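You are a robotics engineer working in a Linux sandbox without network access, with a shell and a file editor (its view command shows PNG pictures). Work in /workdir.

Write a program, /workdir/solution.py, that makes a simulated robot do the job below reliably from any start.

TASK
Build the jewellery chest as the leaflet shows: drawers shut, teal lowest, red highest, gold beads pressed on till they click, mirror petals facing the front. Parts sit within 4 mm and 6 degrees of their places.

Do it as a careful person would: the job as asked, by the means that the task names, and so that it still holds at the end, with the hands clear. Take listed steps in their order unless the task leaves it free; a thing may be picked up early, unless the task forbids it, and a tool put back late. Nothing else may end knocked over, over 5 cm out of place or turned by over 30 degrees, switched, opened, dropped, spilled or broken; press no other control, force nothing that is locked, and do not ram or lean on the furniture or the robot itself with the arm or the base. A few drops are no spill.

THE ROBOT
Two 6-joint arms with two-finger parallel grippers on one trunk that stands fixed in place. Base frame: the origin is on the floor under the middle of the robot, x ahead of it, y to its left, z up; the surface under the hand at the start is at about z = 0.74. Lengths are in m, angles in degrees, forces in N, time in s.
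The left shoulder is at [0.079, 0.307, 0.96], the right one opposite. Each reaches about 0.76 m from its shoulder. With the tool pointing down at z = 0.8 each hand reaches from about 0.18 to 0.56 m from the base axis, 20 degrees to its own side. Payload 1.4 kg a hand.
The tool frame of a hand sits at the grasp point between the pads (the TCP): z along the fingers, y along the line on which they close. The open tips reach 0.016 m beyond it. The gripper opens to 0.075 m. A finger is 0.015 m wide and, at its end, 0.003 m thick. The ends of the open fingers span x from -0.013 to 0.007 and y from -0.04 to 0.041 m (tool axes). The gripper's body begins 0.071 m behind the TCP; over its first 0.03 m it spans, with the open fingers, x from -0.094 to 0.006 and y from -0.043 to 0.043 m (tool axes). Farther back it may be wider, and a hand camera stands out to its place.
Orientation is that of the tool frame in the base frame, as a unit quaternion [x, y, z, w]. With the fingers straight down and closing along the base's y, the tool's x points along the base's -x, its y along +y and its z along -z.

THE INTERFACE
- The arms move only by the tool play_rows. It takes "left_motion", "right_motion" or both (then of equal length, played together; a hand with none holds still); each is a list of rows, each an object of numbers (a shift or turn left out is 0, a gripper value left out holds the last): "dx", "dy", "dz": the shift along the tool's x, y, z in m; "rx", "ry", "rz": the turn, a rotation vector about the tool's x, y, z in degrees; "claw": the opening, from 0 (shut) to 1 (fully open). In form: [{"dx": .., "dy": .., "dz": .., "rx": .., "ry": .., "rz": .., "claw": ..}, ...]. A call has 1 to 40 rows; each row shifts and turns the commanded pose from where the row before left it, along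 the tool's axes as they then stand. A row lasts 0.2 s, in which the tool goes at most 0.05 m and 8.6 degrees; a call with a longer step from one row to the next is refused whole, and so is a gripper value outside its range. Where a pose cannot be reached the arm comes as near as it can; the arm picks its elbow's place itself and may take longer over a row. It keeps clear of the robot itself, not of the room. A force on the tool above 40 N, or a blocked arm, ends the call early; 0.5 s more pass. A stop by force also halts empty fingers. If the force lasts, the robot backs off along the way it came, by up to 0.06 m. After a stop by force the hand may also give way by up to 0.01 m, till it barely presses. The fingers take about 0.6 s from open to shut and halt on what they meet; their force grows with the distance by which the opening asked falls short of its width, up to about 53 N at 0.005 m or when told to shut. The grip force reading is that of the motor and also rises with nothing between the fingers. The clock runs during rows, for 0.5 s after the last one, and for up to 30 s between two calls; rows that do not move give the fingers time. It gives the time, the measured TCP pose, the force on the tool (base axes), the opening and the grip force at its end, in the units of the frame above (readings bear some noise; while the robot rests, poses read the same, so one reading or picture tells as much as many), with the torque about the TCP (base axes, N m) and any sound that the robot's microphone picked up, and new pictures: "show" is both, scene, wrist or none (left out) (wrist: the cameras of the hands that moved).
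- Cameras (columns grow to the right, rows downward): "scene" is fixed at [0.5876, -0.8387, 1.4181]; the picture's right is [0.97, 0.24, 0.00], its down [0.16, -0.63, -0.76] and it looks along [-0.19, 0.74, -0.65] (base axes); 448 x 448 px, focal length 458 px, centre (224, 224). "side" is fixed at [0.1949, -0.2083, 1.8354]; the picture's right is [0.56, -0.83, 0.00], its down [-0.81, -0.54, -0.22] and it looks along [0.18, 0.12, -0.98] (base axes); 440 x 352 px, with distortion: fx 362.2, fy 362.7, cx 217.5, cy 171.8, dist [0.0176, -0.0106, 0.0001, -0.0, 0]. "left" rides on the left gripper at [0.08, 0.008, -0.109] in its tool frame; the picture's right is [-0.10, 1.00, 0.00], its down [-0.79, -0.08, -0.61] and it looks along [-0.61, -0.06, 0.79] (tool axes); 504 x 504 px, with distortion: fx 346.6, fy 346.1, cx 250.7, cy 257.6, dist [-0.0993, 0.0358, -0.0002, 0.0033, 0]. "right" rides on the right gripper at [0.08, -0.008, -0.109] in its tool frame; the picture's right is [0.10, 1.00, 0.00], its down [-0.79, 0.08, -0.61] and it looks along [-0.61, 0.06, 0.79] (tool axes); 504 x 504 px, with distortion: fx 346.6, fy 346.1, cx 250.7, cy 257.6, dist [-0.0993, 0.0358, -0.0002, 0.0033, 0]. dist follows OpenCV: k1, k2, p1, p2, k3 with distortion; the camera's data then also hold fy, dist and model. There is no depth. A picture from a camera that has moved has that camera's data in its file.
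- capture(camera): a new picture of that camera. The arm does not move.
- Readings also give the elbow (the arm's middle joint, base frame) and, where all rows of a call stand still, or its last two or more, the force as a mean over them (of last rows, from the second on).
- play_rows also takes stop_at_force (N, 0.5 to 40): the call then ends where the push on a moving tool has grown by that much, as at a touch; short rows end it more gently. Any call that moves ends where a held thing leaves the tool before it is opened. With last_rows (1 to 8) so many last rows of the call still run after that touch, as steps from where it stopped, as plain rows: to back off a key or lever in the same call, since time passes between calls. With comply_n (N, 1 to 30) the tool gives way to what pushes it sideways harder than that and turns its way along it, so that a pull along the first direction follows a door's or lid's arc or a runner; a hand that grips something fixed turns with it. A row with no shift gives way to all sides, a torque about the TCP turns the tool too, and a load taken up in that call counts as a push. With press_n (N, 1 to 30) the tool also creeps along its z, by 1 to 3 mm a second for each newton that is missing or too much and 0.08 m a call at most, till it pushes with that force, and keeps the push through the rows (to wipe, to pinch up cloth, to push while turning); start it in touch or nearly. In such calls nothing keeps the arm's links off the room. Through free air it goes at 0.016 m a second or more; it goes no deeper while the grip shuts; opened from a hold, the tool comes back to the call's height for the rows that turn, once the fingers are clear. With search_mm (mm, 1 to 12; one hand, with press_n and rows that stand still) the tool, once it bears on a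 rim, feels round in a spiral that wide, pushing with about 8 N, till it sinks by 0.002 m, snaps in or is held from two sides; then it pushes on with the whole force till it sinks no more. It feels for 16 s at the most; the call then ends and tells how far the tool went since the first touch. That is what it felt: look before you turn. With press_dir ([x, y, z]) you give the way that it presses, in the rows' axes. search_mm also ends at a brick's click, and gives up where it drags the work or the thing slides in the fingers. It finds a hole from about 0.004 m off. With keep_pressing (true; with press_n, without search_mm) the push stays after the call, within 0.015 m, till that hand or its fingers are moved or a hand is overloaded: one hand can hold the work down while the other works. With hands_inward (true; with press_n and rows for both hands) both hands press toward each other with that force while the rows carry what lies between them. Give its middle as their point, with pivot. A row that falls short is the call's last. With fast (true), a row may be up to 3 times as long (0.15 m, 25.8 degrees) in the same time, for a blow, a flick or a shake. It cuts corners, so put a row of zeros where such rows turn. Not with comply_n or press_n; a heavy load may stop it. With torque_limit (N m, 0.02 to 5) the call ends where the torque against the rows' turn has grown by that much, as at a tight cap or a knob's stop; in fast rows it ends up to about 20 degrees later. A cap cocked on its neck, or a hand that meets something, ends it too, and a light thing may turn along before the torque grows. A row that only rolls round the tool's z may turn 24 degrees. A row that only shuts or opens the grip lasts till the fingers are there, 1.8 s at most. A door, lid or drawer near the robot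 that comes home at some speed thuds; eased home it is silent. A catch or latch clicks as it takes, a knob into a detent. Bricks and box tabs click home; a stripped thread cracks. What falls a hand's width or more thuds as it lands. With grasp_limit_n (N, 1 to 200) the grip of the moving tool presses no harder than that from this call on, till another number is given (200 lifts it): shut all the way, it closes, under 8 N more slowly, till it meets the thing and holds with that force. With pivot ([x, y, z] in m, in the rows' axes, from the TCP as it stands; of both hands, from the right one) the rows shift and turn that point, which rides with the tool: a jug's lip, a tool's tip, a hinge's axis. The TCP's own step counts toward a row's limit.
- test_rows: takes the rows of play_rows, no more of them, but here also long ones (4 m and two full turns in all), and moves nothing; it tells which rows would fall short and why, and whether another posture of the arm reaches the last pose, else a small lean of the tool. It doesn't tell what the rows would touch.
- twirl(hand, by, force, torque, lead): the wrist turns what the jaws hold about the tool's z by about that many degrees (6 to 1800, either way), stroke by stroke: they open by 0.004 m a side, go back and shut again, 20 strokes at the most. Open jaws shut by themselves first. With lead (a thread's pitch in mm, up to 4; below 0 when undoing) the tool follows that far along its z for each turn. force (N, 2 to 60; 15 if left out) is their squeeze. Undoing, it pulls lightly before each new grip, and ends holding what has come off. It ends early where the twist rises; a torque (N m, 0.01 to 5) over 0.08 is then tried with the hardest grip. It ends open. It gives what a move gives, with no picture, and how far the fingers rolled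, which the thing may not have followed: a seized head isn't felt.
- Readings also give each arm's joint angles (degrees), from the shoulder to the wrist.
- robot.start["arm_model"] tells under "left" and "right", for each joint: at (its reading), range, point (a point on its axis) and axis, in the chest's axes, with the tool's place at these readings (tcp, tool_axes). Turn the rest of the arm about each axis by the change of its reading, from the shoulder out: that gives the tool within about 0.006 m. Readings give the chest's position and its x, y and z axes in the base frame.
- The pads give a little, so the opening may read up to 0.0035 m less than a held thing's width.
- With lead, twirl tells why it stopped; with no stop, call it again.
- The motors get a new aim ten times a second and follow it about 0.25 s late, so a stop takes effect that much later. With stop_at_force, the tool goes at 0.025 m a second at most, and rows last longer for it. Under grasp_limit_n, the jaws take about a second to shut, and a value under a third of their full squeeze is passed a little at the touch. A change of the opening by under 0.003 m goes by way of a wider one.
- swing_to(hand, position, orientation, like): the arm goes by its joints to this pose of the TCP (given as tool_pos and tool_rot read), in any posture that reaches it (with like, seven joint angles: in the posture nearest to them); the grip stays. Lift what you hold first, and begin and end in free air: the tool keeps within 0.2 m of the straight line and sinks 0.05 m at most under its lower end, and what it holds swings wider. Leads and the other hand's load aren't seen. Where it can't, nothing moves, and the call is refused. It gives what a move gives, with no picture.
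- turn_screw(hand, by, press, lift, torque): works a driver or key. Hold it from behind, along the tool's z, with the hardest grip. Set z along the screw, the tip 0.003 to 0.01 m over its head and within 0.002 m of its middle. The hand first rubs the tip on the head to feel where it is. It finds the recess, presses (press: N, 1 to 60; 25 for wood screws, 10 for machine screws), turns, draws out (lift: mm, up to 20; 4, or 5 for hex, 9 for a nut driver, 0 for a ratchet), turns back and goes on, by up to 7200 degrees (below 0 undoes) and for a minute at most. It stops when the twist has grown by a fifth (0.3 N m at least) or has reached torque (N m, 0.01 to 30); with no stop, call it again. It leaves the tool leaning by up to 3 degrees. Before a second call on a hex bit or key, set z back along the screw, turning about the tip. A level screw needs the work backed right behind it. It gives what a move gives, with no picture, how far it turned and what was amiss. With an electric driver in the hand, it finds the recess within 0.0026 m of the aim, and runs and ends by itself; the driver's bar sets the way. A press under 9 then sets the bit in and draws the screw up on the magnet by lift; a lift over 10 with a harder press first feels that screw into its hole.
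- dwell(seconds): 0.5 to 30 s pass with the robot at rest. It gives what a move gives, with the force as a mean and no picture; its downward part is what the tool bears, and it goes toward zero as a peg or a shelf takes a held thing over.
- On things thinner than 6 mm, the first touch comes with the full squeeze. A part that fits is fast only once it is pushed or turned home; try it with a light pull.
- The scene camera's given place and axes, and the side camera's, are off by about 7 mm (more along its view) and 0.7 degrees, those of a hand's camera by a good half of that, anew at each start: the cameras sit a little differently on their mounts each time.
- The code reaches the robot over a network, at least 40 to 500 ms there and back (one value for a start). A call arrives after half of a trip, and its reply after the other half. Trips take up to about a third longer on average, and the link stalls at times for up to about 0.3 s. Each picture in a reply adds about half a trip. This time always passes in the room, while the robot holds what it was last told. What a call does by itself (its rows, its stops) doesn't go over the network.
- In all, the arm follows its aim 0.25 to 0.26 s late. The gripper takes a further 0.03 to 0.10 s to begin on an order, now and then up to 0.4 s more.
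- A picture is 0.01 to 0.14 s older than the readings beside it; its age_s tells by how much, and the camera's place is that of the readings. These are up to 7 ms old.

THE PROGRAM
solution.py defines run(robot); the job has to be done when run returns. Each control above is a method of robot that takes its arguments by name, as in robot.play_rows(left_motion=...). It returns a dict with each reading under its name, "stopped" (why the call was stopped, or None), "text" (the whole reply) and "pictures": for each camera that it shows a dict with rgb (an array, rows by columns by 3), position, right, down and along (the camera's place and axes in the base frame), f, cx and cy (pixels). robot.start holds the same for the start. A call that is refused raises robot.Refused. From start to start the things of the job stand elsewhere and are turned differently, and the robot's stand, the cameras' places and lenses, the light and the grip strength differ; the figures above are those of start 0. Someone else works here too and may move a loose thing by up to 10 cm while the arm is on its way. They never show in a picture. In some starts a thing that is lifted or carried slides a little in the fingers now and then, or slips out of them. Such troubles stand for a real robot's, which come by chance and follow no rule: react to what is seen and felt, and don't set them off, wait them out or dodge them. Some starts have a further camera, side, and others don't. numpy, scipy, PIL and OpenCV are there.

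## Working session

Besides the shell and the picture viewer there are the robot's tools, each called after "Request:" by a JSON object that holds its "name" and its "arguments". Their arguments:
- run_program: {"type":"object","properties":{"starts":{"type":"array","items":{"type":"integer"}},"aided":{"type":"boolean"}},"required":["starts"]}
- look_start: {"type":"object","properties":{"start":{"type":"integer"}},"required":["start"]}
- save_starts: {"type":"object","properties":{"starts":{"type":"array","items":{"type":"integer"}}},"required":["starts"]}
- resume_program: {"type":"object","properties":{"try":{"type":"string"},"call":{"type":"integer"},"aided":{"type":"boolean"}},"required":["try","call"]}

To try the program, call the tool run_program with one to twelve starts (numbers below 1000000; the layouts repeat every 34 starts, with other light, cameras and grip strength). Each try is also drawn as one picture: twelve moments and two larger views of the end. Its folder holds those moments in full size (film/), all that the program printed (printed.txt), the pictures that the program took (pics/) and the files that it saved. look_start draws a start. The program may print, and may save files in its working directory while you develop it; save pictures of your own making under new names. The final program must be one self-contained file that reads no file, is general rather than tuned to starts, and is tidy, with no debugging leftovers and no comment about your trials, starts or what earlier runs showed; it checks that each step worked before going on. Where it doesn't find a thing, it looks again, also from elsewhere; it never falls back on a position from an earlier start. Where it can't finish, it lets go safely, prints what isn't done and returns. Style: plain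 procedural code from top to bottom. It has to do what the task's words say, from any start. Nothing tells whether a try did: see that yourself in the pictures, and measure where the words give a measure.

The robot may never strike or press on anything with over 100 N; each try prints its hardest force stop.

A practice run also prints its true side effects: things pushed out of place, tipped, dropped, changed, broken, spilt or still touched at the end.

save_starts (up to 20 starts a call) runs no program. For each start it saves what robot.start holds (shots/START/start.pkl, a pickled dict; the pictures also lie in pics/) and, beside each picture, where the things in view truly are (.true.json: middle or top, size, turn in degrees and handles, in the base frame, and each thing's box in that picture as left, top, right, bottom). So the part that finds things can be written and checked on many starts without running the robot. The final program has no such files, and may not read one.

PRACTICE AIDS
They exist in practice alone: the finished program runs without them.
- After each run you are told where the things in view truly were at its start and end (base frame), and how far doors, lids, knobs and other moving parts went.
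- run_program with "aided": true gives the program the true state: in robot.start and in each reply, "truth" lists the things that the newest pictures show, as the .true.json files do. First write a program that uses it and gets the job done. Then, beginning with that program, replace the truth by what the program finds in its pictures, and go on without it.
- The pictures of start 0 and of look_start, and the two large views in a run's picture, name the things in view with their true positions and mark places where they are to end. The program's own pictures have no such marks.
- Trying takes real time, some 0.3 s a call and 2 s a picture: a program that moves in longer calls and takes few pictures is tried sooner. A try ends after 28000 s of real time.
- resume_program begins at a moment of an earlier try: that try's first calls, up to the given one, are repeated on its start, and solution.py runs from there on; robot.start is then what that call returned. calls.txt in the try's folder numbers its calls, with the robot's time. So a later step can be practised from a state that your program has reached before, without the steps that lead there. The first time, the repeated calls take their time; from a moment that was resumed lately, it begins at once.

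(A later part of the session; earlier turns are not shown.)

View /workdir/tmp/a.png

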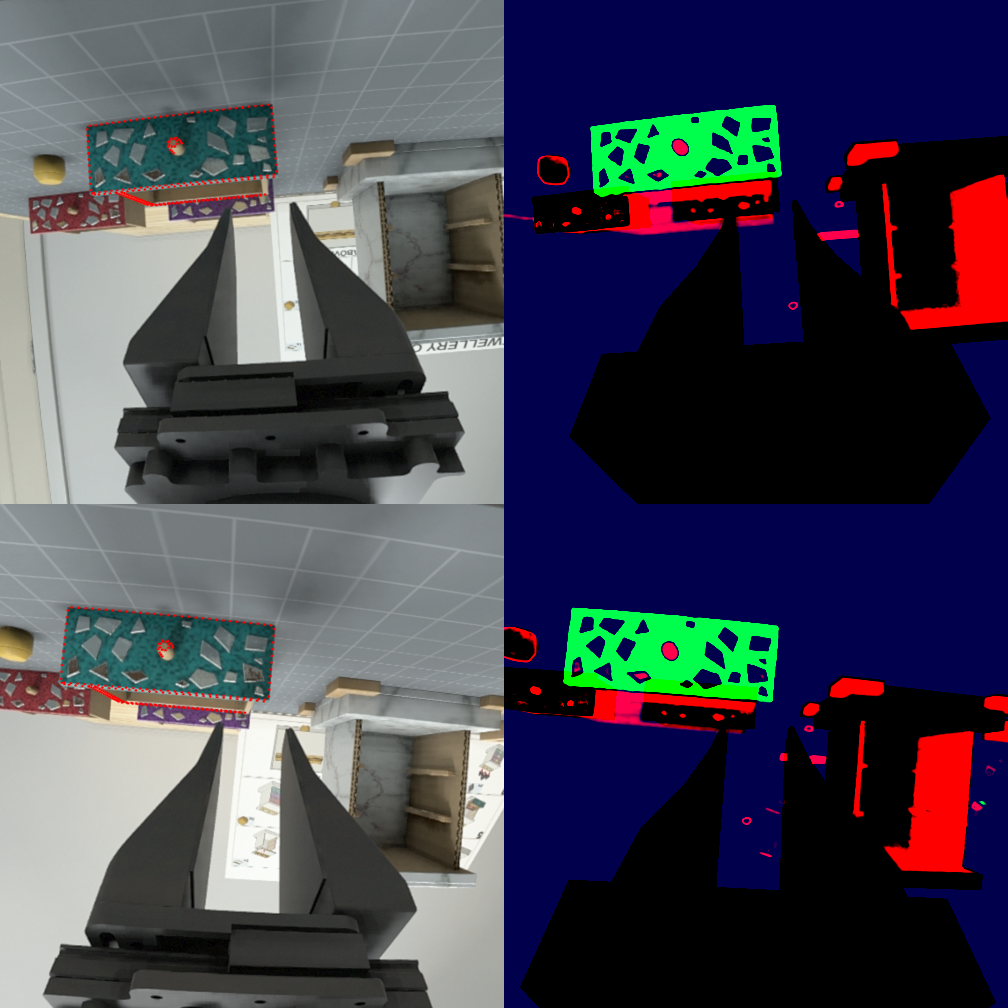

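```bash
cd /workdir; wc -l src/*.py; cat src/l_act.py
```

```text
   80 src/a_geom.py
  121 src/b_arm.py
  119 src/c_view.py
  102 src/d_shape.py
   81 src/e_parts.py
  268 src/f_move.py
  143 src/g_look.py
  129 src/h_fit.py
  100 src/i_find.py
   36 src/j_survey.py
  169 src/k_plan.py
  313 src/l_act.py
   80 src/m_run.py
 1741 total


# ---------------------------------------------------------------- taking hold

def doubt_at(T, doubt, point):
    """Restates a doubt about nudges of T, in its own axes, for nudges about the point in the outer axes."""
    R = T[:3, :3]
    A = np.hstack([np.vstack([R, 0 * R]), twists(T[None, :3, 3], R.T, point)])
    return A @ doubt @ A.T


def see_held(world, views, name, slip, astray):
    """Corrects a held part's place in its hand by the views.  Tells whether it showed in them.

    It may have slid and turned on the pads by `slip`, and the hand itself may be `astray` (mm and degrees)."""
    part = world["parts"][name]
    tool, T = tool_at(world["arms"][part["holder"]]), pose_of(world, name)
    doubt = doubt_at(tool, np.diag(np.hypot((slip, 0.3, slip, 0.7, slip, 0.7), np.repeat((astray, astray / 3), 3)) ** 2), T[:3, 3])
    if part["kind"] == "bead":
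        # Its turn does not show, and its place along its bore hardly.
        shrink = np.zeros((6, 6))
        shrink[:3, :3] = 0.6 * np.eye(3) - 0.45 * np.outer(T[:3, 2], T[:3, 2])
        doubt = shrink @ doubt @ shrink
    seen, support = fit_bodies([(view, screens_in(world, view, [name])) for view in views], [(part["shape"], T)], doubt)
    if support > 0.5:
        part["pose"] = inverse(tool) @ seen
    return support > 0.5


def still_held(world, name):
    """Whether the fingers still close on the part.  If not, it has to be looked for below them."""
    part = world["parts"][name]
    if part["holder"] and abs(world["arms"][part["holder"]]["gap"] - part["gap"]) > max(1.5, 0.25 * part["gap"]):
        part.update(pose=pose(pose_of(world, name)[:3, 3] * (1, 1, 0)), holder=None, known=False, sure=False, fallen=True)
    return part["holder"] is not None


def relax(world, hand):
    """Takes the load off the arm."""
    arm = world["arms"][hand]
    play(world, hand, paced(arm, np.array([arm["aim"], arm["q"] + arm["bias"]]), 20))


def let_go(world, hand, opening):
    """Opens the fingers and draws them back."""
    relax(world, hand)
    for name in held_by(world, hand):
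        world["parts"][name].update(pose=pose_of(world, name), holder=None)
    set_claw(world, hand, opening)
    glide(world, hand, tool_at(world["arms"][hand]) @ BACK_OFF)


def grip(world, name, step, opening):
    """Closes in on the part and shuts the fingers, which centre it.  Tells whether it is between them."""
    hand, part, arm = step["hand"], world["parts"][name], world["arms"][step["hand"]]
    T, broad = pose_of(world, name) @ step["grasp"], part["kind"] in ("side", "back", "top")
    if arrive(world, hand, T, T[:3, 2], 14, 2 if broad and step["width"] < 25 else 1.2):
        # Where there is little to pinch, the fingers are first laid on the board, or on the shoulders beside a tab.
        if apply(T, 16 * Z)[2] < 2.5:
            glide(world, hand, shifted(T, -4 * Z))
        elif broad and step["width"] > 25 and step["grasp"][2, 3] > 50:
            glide(world, hand, shifted(T, -4 * pose_of(world, name)[:3, 2]))
        miss = difference(inverse(tool_at(arm)) @ T, np.eye(4)) * (1, 0, 1, 0, 1, 0)
        set_claw(world, hand, 0)
        if max(step["width"] - 4, 1) < arm["gap"] < step["width"] + 3:
            part.update(pose=nudged(np.eye(4), miss) @ inverse(step["grasp"]), holder=hand, gap=arm["gap"])
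            return True
    let_go(world, hand, opening)
    return False


def close_up(world, hand, T, opening):
    """Brings the open hand to a pose from which it can close in on T, and takes a picture there."""
    arm, ready = world["arms"][hand], T @ BACK_OFF
    if travel(world, hand, joints_to(arm, ready), opening) and arrive(world, hand, ready, T[:3, 2], 8, 3):
        return look(world, hand)
    return None


def pick(world, name, step):
    hand, part, arm = step["hand"], world["parts"][name], world["arms"][step["hand"]]
    part["pose"], T = step["pick"], step["pick"] @ step["grasp"]
    q = joints_to(arm, np.stack([T @ BACK_OFF, T]))
    opening = opening_at(arm, q, step["width"], obstacles(world, [name]))[0]
    view = make_way(world, hand, q) and close_up(world, hand, T, opening)
    seen = refit(world, view, name, spread_doubt(part, 1.5, 0.7, 2 if part["kind"] == "top" else 0.7, 1.5)) if view else None
    if seen is None:
        part["sure"] = False
        return False
    part["pose"] = seen
    return grip(world, name, step, opening) and glide(world, hand, shifted(tool_at(arm), step["out"])) and still_held(world, name)


def set_down(world, name):
    """Lays a held part on a free patch of the board, as low as the hand allows, and lets go."""
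    part, chance, count = world["parts"][name], world["chance"], 4000
    hand, arm, shape = part["holder"], world["arms"][part["holder"]], part["shape"]
    yaw, pitch, roll = chance.uniform((-100, -20, -115), (100, 90, 115), (count, 3)).T[..., None]
    T = pose(chance.uniform((-170, -370, 0), (70, 370, 0), (count, 3)), turn(yaw * Z) @ turn(pitch * -Y) @ tool_pose((0, 0, 0))[:3, :3] @ turn(roll * Z))
    heights = apply(T @ part["pose"], shape["corners"])[..., 2]
    T = shifted(T, (2 - heights.min(1))[:, None] * Z)
    q, others = joints_to(arm, np.stack([T, T @ BACK_OFF, shifted(T, 35 * Z)])), part_bodies(world, [name])
    cost = posture_cost(arm, q) + np.ptp(heights, axis=1) / 5
    for i in [i for i in np.argsort(cost)[:300] if cost[i] < np.inf]:
        if (room(arm, q[:, i], arm["gap"], others, [(shape, part["pose"])]).min() > 25
                and room(arm, q[:, i], arm["gap"] + 14, obstacles(world, [name])).min() > 3
                and make_way(world, hand, q[::-1, i]) and travel(world, hand, q[2, i])):
            glide(world, hand, T[i])
            break
    let_go(world, hand, arm["gap"] + 14)
    part.update(sure=False, fallen=True)


def look_aslant(world, hand, T):
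    """A picture of what the fingers would pinch at T, from one side."""
    arm, swings = world["arms"][hand], world["chance"].uniform((-55, -25, -25), (55, 25, 25), (300, 3))
    q = joints_to(arm, T @ pose(R=turn(swings)) @ pose(-Z * world["chance"].uniform(55, 100, (300, 1))))
    cost = posture_cost(arm, q[None]) + np.abs(np.abs(swings[:, 0]) - 40) / 4 + length(swings[:, 1:]) / 20
    for i in np.argsort(cost)[:40]:
        if cost[i] < 9 and free_room(world, hand, q[[i]], 75)[0] > 22:
            return look(world, hand) if travel(world, hand, q[i], 75) else None
    return None


def hand_over(world, name, step):
    """The taker looks at the part from the side, then from where it closes in."""
    taker, giver = step["hand"], world["arms"][OTHER[step["hand"]]]
    if not (make_way(world, giver["name"], step["meeting"][None]) and travel(world, giver["name"], step["meeting"]) and still_held(world, name)):
        return False
    view = look_aslant(world, taker, pose_of(world, name) @ step["grasp"])
    seen = view and still_held(world, name) and see_held(world, [view], name, 5, 1.5)
    view = still_held(world, name) and close_up(world, taker, pose_of(world, name) @ step["grasp"], step["width"] + 26)
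    if not (view and still_held(world, name) and (see_held(world, [view], name, 1 if seen else 4, 1.8) or seen)):
        return False
    width = giver["gap"]
    if not grip(world, name, step, step["width"] + 26):
        return False
    let_go(world, giver["name"], width + 22)
    return still_held(world, name)


# ---------------------------------------------------------------- fitting parts together

def anchor(world, view, names, play):
    """Moves the view so that these parts show where they are taken to stand.  Tells whether they showed."""
    bodies = [(world["parts"][name]["shape"], world["parts"][name]["pose"]) for name in names]
    T = bodies[0][1]
    doubt = np.diag(play) ** 2 + doubt_at(pose(view["pose"][:3, 3]), view["doubt"], T[:3, 3])
    seen, support = fit_bodies([(view, screens_in(world, view, names))], bodies, doubt)
    if support > 0.45:
        place_view(world, view, T @ inverse(seen) @ view["pose"])
    return support > 0.45


def take_aim(world, name, job, goal):
    """Measures the held part against its place, with its own hand's camera and with the other one.

    The other hand looks from two sides if the first does not see the place, and stays to watch if it is out of the way."""
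    part = world["parts"][name]
    hand, arm, other = part["holder"], world["arms"][part["holder"]], world["arms"][OTHER[part["holder"]]]
    targets = [outline_near(world, names, job["mouth"]) for names in ([name], job["on"])]
    own, wishes = look(world, hand), {"athwart": job["way"] / 2, "along": tool_at(arm)[:3, 1]}
    anchored = anchor(world, own, job["on"], job["play"])
    views, watch = [own] if anchored else [], None
    for _ in range(3):
        if len(views) < 2:
            watch = look_at(world, OTHER[hand], targets, steep=35, distance=180, wanted=28, **wishes)
            if watch and anchor(world, watch, job["on"], job["play"]):
                views.append(watch)
                wishes = {"athwart": 1.3 * unit(job["mouth"] - watch["pose"][:3, 3])}
    seen = views and still_held(world, name) and see_held(world, views, name, 2.5 * len(views), 0.7 if anchored else 2.5)
    T = goal @ inverse(part["pose"]) if seen else tool_at(arm)
    q = joints_to(arm, np.stack([T, T @ BACK_OFF, shifted(T, -job["entry"] * job["way"])]))
    stays = watch and min(room(arm, q, arm["gap"] + 22, arm_bodies(other)).min() - 5, leeway(arm, q, other, other["q"]).min()) > 12
    world["watcher"] = OTHER[hand] if stays else None
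    return (stays or park(world, OTHER[hand])) and seen


def rub(world, hand, way, ease):
    """Moves the command once round a small circle about the way, rocking the tool, and eases the push by so many mm."""
    arm = world["arms"][hand]
    radii = turn(np.arange(0, 361, 45)[:, None] * way) @ np.roll(way, 1)
    steps = np.vstack([np.c_[4 * radii, 0.8 * cross(way, radii)], np.zeros(6)]) - np.r_[ease * way, 0, 0, 0]
    play(world, hand, arm["aim"] + joints_to(arm, nudged(tool_at(arm), steps)) - joints_to(arm, tool_at(arm)))


def peck(world, name, job, goal, scatter):
    """Sets the part lightly against its place and rubs it about there, again and again, till it enters.  Tells whether it did."""
    part, way = world["parts"][name], job["way"]
    hand, arm = part["holder"], world["arms"][part["holder"]]
    touching = shifted(goal, job["lift"] * Z - job["entry"] * way)
    tip = apply(inverse(touching), job["mouth"])
    for offset in scatter:
        T = shifted(touching, offset) @ inverse(part["pose"])
        if not (stroke(world, hand, T, way, 6, job["throat"] + 3.5) and still_held(world, name)):
            return world["snapped"]
        miss = apply(pose_of(world, name), tip) - job["mouth"] - offset
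        if miss @ way < job["throat"] and not world["snapped"]:
            rub(world, hand, way, -3)
        reached = apply(pose_of(world, name), tip) - job["mouth"]
        if world["snapped"] or reached @ way > job["throat"]:
            return world["snapped"] or length(cross(reached, way)) < 4.5
        arm["bias"] = arm["bias"] + 0.5 * (joints_to(arm, shifted(T, miss @ way * way - miss)) - joints_to(arm, T))
    return False


def shove(world, hand, way, distance, most):
    """Pushes the tool so far along the way, leading it by up to `most` and steering it back onto its line.

    It stops at a snap, and well short of the force that would slide the board."""
    arm = world["arms"][hand]
    start, steer, lead, gone = tool_at(arm), np.zeros(6), 5.0, 0.0
    for _ in range(60):
        on_line = shifted(start, gone * way)
        steer = np.clip(steer + 0.4 * (joints_to(arm, on_line) - arm["q"]), -4, 4)
        along = joints_to(arm, shifted(on_line, way)) - joints_to(arm, on_line)
        aim = joints_to(arm, on_line) + lead * along + FRICTION * np.sign(along) + arm["bias"] + steer
        played = play(world, hand, paced(arm, np.array([arm["aim"], aim]), 12))
        before, gone = gone, (tool_at(arm) - start)[:3, 3] @ way
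        hard = lead >= most or (lead > 5 and world["reply"][hand + "_contact_force"] @ way < -10)
        if not played or world["snapped"] or gone > distance or (hard and gone < before + 0.7):
            break
        lead = min(lead + 3.5 * (not hard), most) if gone < before + 2 else max(lead - 1, 5)
    return gone


def drive(world, name, job, goal):
    """Pushes a part that has entered on to where it is let go, and rubs it free where it sticks.  Tells whether it got there."""
    hand, way = world["parts"][name]["holder"], job["way"]
    for _ in range(3):
        if world["snapped"]:
            break
        left = (goal - pose_of(world, name))[:3, 3] @ way - job["short"]
        gone = shove(world, hand, way, left + (6 if job["snaps"] else 0 if job["short"] else 2), job["most"])
        if world["snapped"] or (gone > left - 2.5 and not job["snaps"]):
            return True
        rub(world, hand, way, 0)
    return world["snapped"]


def put(world, name, job, goal):
    part, way = world["parts"][name], job["way"]
    hand, arm = part["holder"], world["arms"][part["holder"]]
    near = shifted(goal, 4 * job["lift"] * Z - (job["entry"] + 6) * way)
    hover = shifted(near, job["aside"] - (HOVER - 6) * way)
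    q = joints_to(arm, np.stack([hover, goal]) @ inverse(part["pose"]))
    if not (make_way(world, hand, q) and travel(world, hand, q[0])):
        return False
    for spread in (0.3, 0.8, 1.3):
        if not (still_held(world, name) and arrive(world, hand, hover @ inverse(part["pose"]), way, 6, 3)):
            return False
        scatter = cross(way, world["chance"].normal(size=(4, 3))) * np.linspace(0, 2 * spread, 4)[:, None]
        if (take_aim(world, name, job, goal) and arrive(world, hand, near @ inverse(part["pose"]), way, 8, 1.2)
                and peck(world, name, job, goal, scatter) and drive(world, name, job, goal)):
            q = joints_to(arm, np.stack([tool_at(arm), tool_at(arm) @ BACK_OFF]))
            let_go(world, hand, opening_at(arm, q, arm["gap"], obstacles(world, [name]))[0])
            world["snapped"] = False
            return True
        if part["holder"]:
            relax(world, hand)
            glide(world, hand, shifted(tool_at(arm), ((hover - pose_of(world, name))[:3, 3] @ way) * way))
    return False


def press(world, name, job):
    """Pushes a part that has entered its place the rest of the way, with the fingertips on a spot of it."""
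    part, way, bodies, (spot, gap) = world["parts"][name], job["way"], obstacles(world, [name]), job["push"]
    yaw, pitch = (each.ravel() for each in np.meshgrid(np.arange(-45, 46, 15), np.arange(0, 91, 5)))
    R = turn(yaw[:, None] * Z) @ turn(pitch[:, None] * -Y) @ tool_pose((0, 0, 0))[:3, :3]
    tips = apply(pose(R=R), box((-5, 6.3), (-gap / 2 - 1, gap / 2 + 1), (16,)))
    foremost = R @ (0.5, 0, 16)
    foremost += ((tips @ way).max(1) - foremost @ way)[:, None] * way
    T, short = pose(apply(job["goal"], spot) - foremost, R), (job["goal"] - part["pose"])[:3, 3] @ way
    options = []
    for hand, arm in world["arms"].items():
        q = joints_to(arm, np.stack([T, shifted(T, -short * way), shifted(T, -(short + 25) * way)]))
        cost = posture_cost(arm, q) + np.where(R[:, :, 2] @ way > 0.6, 6 * (1 - R[:, :, 2] @ way), np.inf) + np.abs(yaw) / 15
        for i in [i for i in np.argsort(cost)[:40] if cost[i] < np.inf]:
            options.append((cost[i] + crowding(room(arm, q[:, i], gap, bodies).min()), hand, i))
    cost, hand, i = min(options, default=(np.inf, None, None))
    if cost == np.inf:
        return False
    arm, ready, world["watcher"] = world["arms"][hand], shifted(T[i], -(short + 25) * way), None
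    q = joints_to(arm, np.stack([ready, T[i]]))
    if not (make_way(world, hand, q) and travel(world, hand, q[0], gap) and arrive(world, hand, ready, way, 8, 2)):
        return False
    look(world, hand)
    if arrive(world, hand, shifted(ready, 20 * way), way, 8, 1.5):
        shove(world, hand, way, short + 8, job["most"])
    part["pose"] = shifted(part["pose"], max(short - 1, 0) * way)
    return glide(world, hand, shifted(tool_at(arm), -35 * way))


def inspect(world, name, job, goal):
    """How far short of its goal a part that was let go sits, or None if it does not show on the way there."""
    part, way = world["parts"][name], job["way"]
    part["pose"] = shifted(goal, -max((goal - part["pose"])[:3, 3] @ way, 0) * way)
    doubt = spread_doubt(part, 0.7, 0.7, 1.2, 1.2)
    doubt[:3, :3] += 3.5 ** 2 * np.outer(way, way)
    hands = sorted(HANDS, key=lambda hand: length(tool_at(world["arms"][hand])[:3, 3] - job["mouth"]))
    for hand in [None] * bool(world["watcher"]) + hands:
        if hand is None:
            view = look(world, world["watcher"])
        else:
            targets = [outline_near(world, names, job["mouth"]) for names in ([name], job["against"])]
            view = look_at(world, hand, targets, steep=35, athwart=way, along=goal[:3, 1])
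        usable = view and (anchor(world, view, job["against"], job["play"]) or view["placed"])
        seen = refit(world, view, name, doubt, by_colour=False) if usable else None
        miss = None if seen is None else difference(goal, seen)
        if miss is not None and length(cross(miss[:3], way)) < 3.5 and length(miss[3:]) < 5.5:
            part["pose"] = seen
            return miss[:3] @ way
    return None
```

```bash
cd /workdir; cat src/m_run.py src/k_plan.py
```

```text
# ---------------------------------------------------------------- the leaflet's steps

TRIES = 5


def new_job(goal, way, entry, mouth, on, **more):
    """The part enters the mouth along the way, and is home at the goal after `entry` mm.

    It is aimed at the parts that it goes `on`, which may stand off by their `play`, and checked `against` some.
    It waits `aside` of its way, is guided from the `throat` on, pushed with a lead of `most` mm, and let go `short`
    of home.  `push` is the spot on it, and the gap between the fingers, for pressing it home."""
    return {"goal": goal, "way": way, "entry": entry, "mouth": np.array(mouth, float), "on": on, "against": on,
            "play": (1, 1, 0.3, 0.2, 0.2, 1), "aside": np.zeros(3), "lift": 0, "throat": 4.5, "most": 10, "short": 0,
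            "push": None, "snaps": False, **more}


def leaflet():
    walls = ["plinth", "first side panel", "second side panel", "back panel"]
    jobs = {"first side panel": new_job(part_pose((1.5, 44, 22)), -Z, 15, (1.5, 44, 22), walls[:1]),
            "second side panel": new_job(part_pose((1.5, -44, 22), 180), -Z, 15, (1.5, -44, 22), walls[:2]),
            "back panel": new_job(part_pose((37, 0, 22), -90), -Z, 15, (37, 0, 22), walls[:3], aside=16 * X),
            "top": new_job(part_pose((0, 0, 130.5)), -Z, 7, (0, 0, 137.5), walls, push=((-8, 0, 11), 0))}
    for k, (colour, short) in enumerate((("teal", 35), ("purple", 15), ("red", 15))):
        jobs[colour + " drawer"] = new_job(part_pose((-36.5, 0, 22 + 36 * k)), X, 66.5, (-36.5, 0, 38 + 36 * k), walls + ["top"],
                                           short=short, push=((-5, 0, 16.5), 18), throat=10.5, lift=0.7)
    for k, (name, colour) in enumerate((("first", "teal"), ("second", "purple"), ("third", "red"))):
        jobs[name + " bead"] = new_job(pose((-49, 0, 38.5 + 36 * k), turn(-90 * Y)), X, 9.5, (-51, 0, 38.5 + 36 * k), [colour + " drawer"],
                                       against=walls + ["top"], play=(1.5, 1.2, 0.6, 0.5, 0.5, 1), most=22, push=((0, 0, 7.5), 0), snaps=True)
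    for name, y in (("first short petal", -36.5), ("second short petal", 36.5), ("tall petal", 0)):
        jobs[name] = new_job(part_pose((18, y, 152.5), -90), -Z, 10.5, (18, y, 152.5), ["top"])
    return jobs


def seat(world, name, job, goal):
    """Checks that a part that was let go is home, and presses it on where it isn't."""
    for allowed in (1.5 if job["push"] else 3.2, 2, 3.2):
        short = inspect(world, name, job, goal)
        if short is not None and short < allowed:
            world["parts"][name]["pose"] = goal
            return True
        if short is None or not (job["push"] and press(world, name, job)):
            break
    world["parts"][name]["sure"] = False
    return False


def mount(world, name, job):
    """Brings one part to its place, beginning anew from where it is after each mishap."""
    part = world["parts"][name]
    for _ in range(TRIES):
        if not (still_held(world, name) or part["sure"] or find(world, name)):
            return False
        steps = plan(world, name, job)
        if steps is None and part["holder"]:
            set_down(world, name)
        elif steps and (part["holder"] or pick(world, name, steps[0])) and all(hand_over(world, name, step) for step in steps[1:]):
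            goal = pose(job["goal"][:3, 3], steps[-1]["put"][:3, :3])
            if put(world, name, job, goal) and seat(world, name, job, goal):
                return True
        part["tried"] += steps or []
    return False


def run(robot):
    world, jobs = new_world(robot), leaflet()
    if survey(world):
        for name in [*STREWN, *jobs]:
            if not world["parts"][name]["sure"]:
                find(world, name)
        for name in list(jobs):
            if not mount(world, name, jobs[name]):
                break
            del jobs[name]
    for hand in HANDS:
        for name in held_by(world, hand):
            set_down(world, name)
        park(world, hand)
    print("Not done: " + ", ".join(jobs) if jobs else "The chest is built.")


# ---------------------------------------------------------------- choosing grasps

BACK_OFF = pose(-Z * 45)
HOVER = 22
# The hand as a few balls, (x, z, radius) in the tool frame, for a first guess at whether two hands fit.
HAND_BALLS = np.array([(0, 9, 8), (-6, -5, 14), (-15, -25, 23), (-28, -48, 34), (-66, -68, 40), (-20, -72, 40),
                       (-44, -125, 42), (-44, -185, 48), (45, -118, 16), (90, -115, 24)], float)


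def pinches_of(kind):
    """Places to pinch a part: point, closing axis, width, the spot (x, z) of the pads that meets the point, cost."""
    if kind in ("side", "back"):
        spots = [(0, 95, 0), (-24, 95, 0.5), (24, 95, 0.5), (-24, 52, 0.5), (24, 52, 0.5), (-24, 14, 1), (24, 14, 1), (0, 12, 1)]
        return ([((x, 0, z), Y, 5, (0.5, 0), cost) for x, z, cost in spots] + [((0, 0, 112), X, 29, (x, 8), 25) for x in (4.5, 5.5, 6.5)]
                + [((0, 0, -7), X, 29, (1.5, depth), 60) for depth in (11, 15.2)])
    if kind == "top":
        rim = [(-35, -30), (-35, 0), (-35, 30), (-20, -43), (-20, 43)]
        return ([((18, y, 17), X, 18, (0.5, depth), abs(y) / 40) for y in (-30, 0, 30) for depth in (11, 13)]
                + [((x, y, 5.5), Z, 11, (0.5, 2), 1 + abs(y) / 40) for x, y in rim])
    if kind == "bead":
        return [((0, 0, 0), Y, 18, (x, 11.7), abs(x - 0.5) / 3) for x in (-2.2, 0.5, 3.3)]
    if kind in ("tall", "short"):
        height = SHAPES[kind]["high"][2]
        spots = [(0, 0, 1.5), (0, 0.45, 0), (0, 0.7, 0.5), (0, 0.82, 1.5), (-0.15, 0.5, 1), (0.15, 0.5, 1)]
        return ([((x * height, 0, z * height), Y, 5.5, (0.5, 7), cost) for x, z, cost in spots]
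                + [((0, 0, z * height), X, width * height, (0.5, depth), cost)
                   for z, width, depth, cost in ((0.29, 0.617, 8, 5), (0.52, 0.585, 8, 6), (0.29, 0.617, 15.2, 60))])
    peg = [((-10, 0, 16.5), turn(roll * X) @ Y, 6, (x, 11.5), abs(roll) / 30) for roll in (-60, -30, 0, 30, 60) for x in (-4.5, 5.5)]
    return peg + [((x, side * 38.5, z), Y, 3, (0.5, 10), 4) for side in (-1, 1) for x, z in ((18, 24), (21, 26.5))]


def grasps_for(world, kind):
    """Tool poses on a part, with their widths and costs: its pinches at every angle that it leaves free."""
    if kind + " grasps" not in world:
        grasps, from_above = [], kind in ("bead", "teal", "purple", "red")
        for point, axis, width, (x, z), cost in pinches_of(kind):
            for y in (axis, -axis):
                for along in turn(np.arange(0, 360, 7.5 if from_above else 15)[:, None] * axis) @ (Y if axis[0] else X):
                    G = pose(point, np.c_[cross(y, along), y, along]) @ pose((-x, 0, -z))
                    hands = hand_bodies(G, width + 5) + hand_bodies(G, width + 26)[1:3] + hand_bodies(G @ pose(-Z * 12), width + 26)[1:3]
                    if (along[2] < -0.35 or not from_above) and distance_to(SHAPES[kind], skin_of(hands)).min() > 0.8:
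                        grasps.append((G, width, cost))
        world[kind + " grasps"] = [np.array(column, float) for column in zip(*grasps)]
    return world[kind + " grasps"]


def spins_of(kind):
    """The turns that leave a part as it is."""
    return pose(R=turn(np.arange(0, 360, {"bead": 15, "back": 180}.get(kind, 360))[:, None] * Z))


def posture_cost(arm, q):
    margin = joint_margin(arm, q).min(0)
    return np.where(margin > 1.5, np.maximum(14 - margin, 0) / 4, np.inf)


def crowding(spare):
    """The cost of having so little room."""
    return np.where(spare > 1.5, np.maximum(7 - spare, 0) ** 2 / 2, np.inf)


def opening_at(arm, q, width, bodies):
    """How wide the fingers are best opened around a part of this width in these postures, and the room left then."""
    spare = [room(arm, q, width + extra, bodies).min() for extra in (22, 14, 8)]
    best = np.argmax(np.minimum(spare, (6, 4.5, 3)) + (0.2, 0.1, 0))
    return width + (22, 14, 8)[best], spare[best]


def meeting(world, name, giver, held, taken, widths):
    """Joint angles for the giver at which the part can change from the one grasp to the other."""
    one, two, chance, count = world["arms"][giver], world["arms"][OTHER[giver]], world["chance"], 1500
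    yaw = chance.uniform(-30, 110, count) * (1 if giver == "right" else -1)
    R = (turn(yaw[:, None] * Z) @ turn(chance.uniform(0, 110, (count, 1)) * -Y) @ tool_pose((0, 0, 0))[:3, :3]
         @ turn(chance.uniform(-115, 115, (count, 1)) * Z))
    giving = pose(between_arms(world) + chance.uniform((230, -90, -70), (390, 90, 60), (count, 3)), R)
    taking = giving @ inverse(held) @ taken
    q, p = (joints_to(arm, np.stack([T, T @ BACK_OFF])) for arm, T in ((one, giving), (two, taking)))
    cost = posture_cost(one, q) + posture_cost(two, p) + length(q[0] - one["q"]) / 100 + np.abs(p[0, :, 5]) / 100
    cost += np.maximum(np.abs(p[1, :, 0]) - 60, 0) / 10 + np.maximum(-190 - giving[:, 0, 3], 0) / 30
    cost[joint_margin(two, p).min(0) < 8] = np.inf
    bodies, load = obstacles(world, [name]), [(world["parts"][name]["shape"], inverse(held))]
    for i in [i for i in np.argsort(cost)[:25] if cost[i] < 6]:
        if min(room(two, p[:, i], widths[1] + 26, arm_bodies(one, q[0, i], widths[0])).min(),
               room(one, q[:, i], widths[0] + 22, arm_bodies(two, p[0, i], widths[1])).min()) < 7:
            return None
        if min(leeway(two, p[:, i], one, q[0, i]).min(), room(one, q[:, i], widths[0] + 22, bodies, load).min() - 15,
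               room(two, p[:, i], widths[1] + 26, bodies).min() - 15) > 10:
            return q[0, i]
    return None


def cheapest_chain(starts, swaps, ends):
    """The (hand, grasp) steps, with up to three changes of hand, that cost least in all."""
    best = np.inf, None
    for hand in HANDS:
        value, came = starts[hand], []
        for _ in range(4):
            total = value + ends[hand]
            if total.min() < best[0]:
                chain = [(hand, total.argmin())]
                for origin in came[::-1]:
                    chain.insert(0, (OTHER[chain[0][0]], origin[chain[0][1]]))
                best = total.min(), chain
            through = value[:, None] + swaps[hand]
            value, came, hand = through.min(0), came + [through.argmin(0)], OTHER[hand]
    return best[1]


def plan(world, name, job):
    """How the part gets from where it is to the goal: a list of steps, each with a hand and its grasp.

    The first step has the part's pose to pick it at, later ones a meeting, the last one the goal as turned."""
    part, arms, way = world["parts"][name], world["arms"], job["way"]
    goal = shifted(job["goal"], -job["short"] * way)
    (grasps, widths, costs), spins, bodies = grasps_for(world, part["kind"]), spins_of(part["kind"]), obstacles(world, [name])
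    if part["holder"]:
        grasps = np.concatenate([grasps, inverse(part["pose"])[None]])
        widths, costs = np.r_[widths, arms[part["holder"]]["gap"]], np.r_[costs, 0]
    poses = {"pick": pose_of(world, name) @ spins, "put": goal @ spins}
    lever = length(cross(grasps[:, :3, 3] - part["shape"]["faces"][:, 0].mean(0), way @ goal[:3, :3]))
    joints, cost, guessed, costs = {}, {}, {}, {hand: costs / 2 for hand in HANDS}
    for step in part["tried"]:
        costs[step["hand"]] += 2 * np.exp(-length(difference(grasps, step["grasp"]) / np.repeat((12, 25), 3)) ** 2)
    miss = (job["goal"] - poses["pick"][0])[:3, 3]
    out = (miss @ way - job["entry"] - 12) * way if length(cross(miss, way)) < 12 and miss @ way < job["entry"] + 5 else 32 * Z
    for end, clear in (("pick", out), ("put", (job["short"] - job["entry"] - HOVER - 3) * way)):
        T = poses[end][:, None] @ grasps
        outline = np.array([np.vstack([apply(P, shape["corners"]) for shape, P in hand_bodies(np.eye(4), width + 8)]) for width in widths])
        guessed[end] = crowding(clearance(apply(T, outline), bodies, 8).min(-1))
        for hand in HANDS:
            joints[end, hand] = joints_to(arms[hand], np.stack([T, T @ BACK_OFF, shifted(T, clear)]))
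            cost[end, hand] = guessed[end] + posture_cost(arms[hand], joints[end, hand]) + costs[hand]
            cost[end, hand] += (1 + T[..., 2, 2]) / 2 + (lever / 20 if end == "put" else 0)
            if end == "pick" and part["holder"]:
                cost[end, hand] = np.where((np.arange(len(grasps)) == len(grasps) - 1) & (hand == part["holder"]), 0, np.inf)[None]
    balls = apply(grasps, HAND_BALLS[:, :2] @ [X, Z]).astype(np.float32)
    apart = np.min([length(balls[:, None, k] - balls[None, :, m]) - HAND_BALLS[k, 2] - HAND_BALLS[m, 2]
                    for k in range(len(HAND_BALLS)) for m in range(len(HAND_BALLS))], 0)
    swaps = {hand: np.where(apart > 6, 4 + np.maximum(30 - apart, 0) / 10 + costs[OTHER[hand]], np.inf) for hand in HANDS}
    checked = {}
    for _ in range(600):
        chain = cheapest_chain({hand: cost["pick", hand].min(0) for hand in HANDS}, swaps, {hand: cost["put", hand].min(0) for hand in HANDS})
        if chain is None:
            break
        steps = [{"hand": hand, "grasp": grasps[i], "width": widths[i], "out": out} for hand, i in chain]
        for end, k in (("put", -1), ("pick", 0))[:1 if part["holder"] else 2]:
            hand, i = chain[k]
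            spin = cost[end, hand][:, i].argmin()
            if (end, hand, spin, i) not in checked:
                q = joints[end, hand][:, spin, i]
                opening, spare = opening_at(arms[hand], q[:2], widths[i], bodies)
                spare = min(spare, room(arms[hand], q[::2], widths[i], bodies).min())
                cost[end, hand][spin, i] += max(crowding(spare) - guessed[end][spin, i], 0) + (widths[i] + 22 - opening) / 7
                checked[end, hand, spin, i] = True
                break
            steps[k][end] = poses[end][spin]
        else:
            for step, (hand, i), (_, j) in zip(steps[1:], chain, chain[1:]):
                if (hand, i, j) not in checked:
                    checked[hand, i, j] = meeting(world, name, hand, grasps[i], grasps[j], widths[[i, j]])
                step["meeting"] = checked[hand, i, j]
                if step["meeting"] is None:
                    swaps[hand][i, j] = np.inf
                    break
            else:
                return steps
    return None
```

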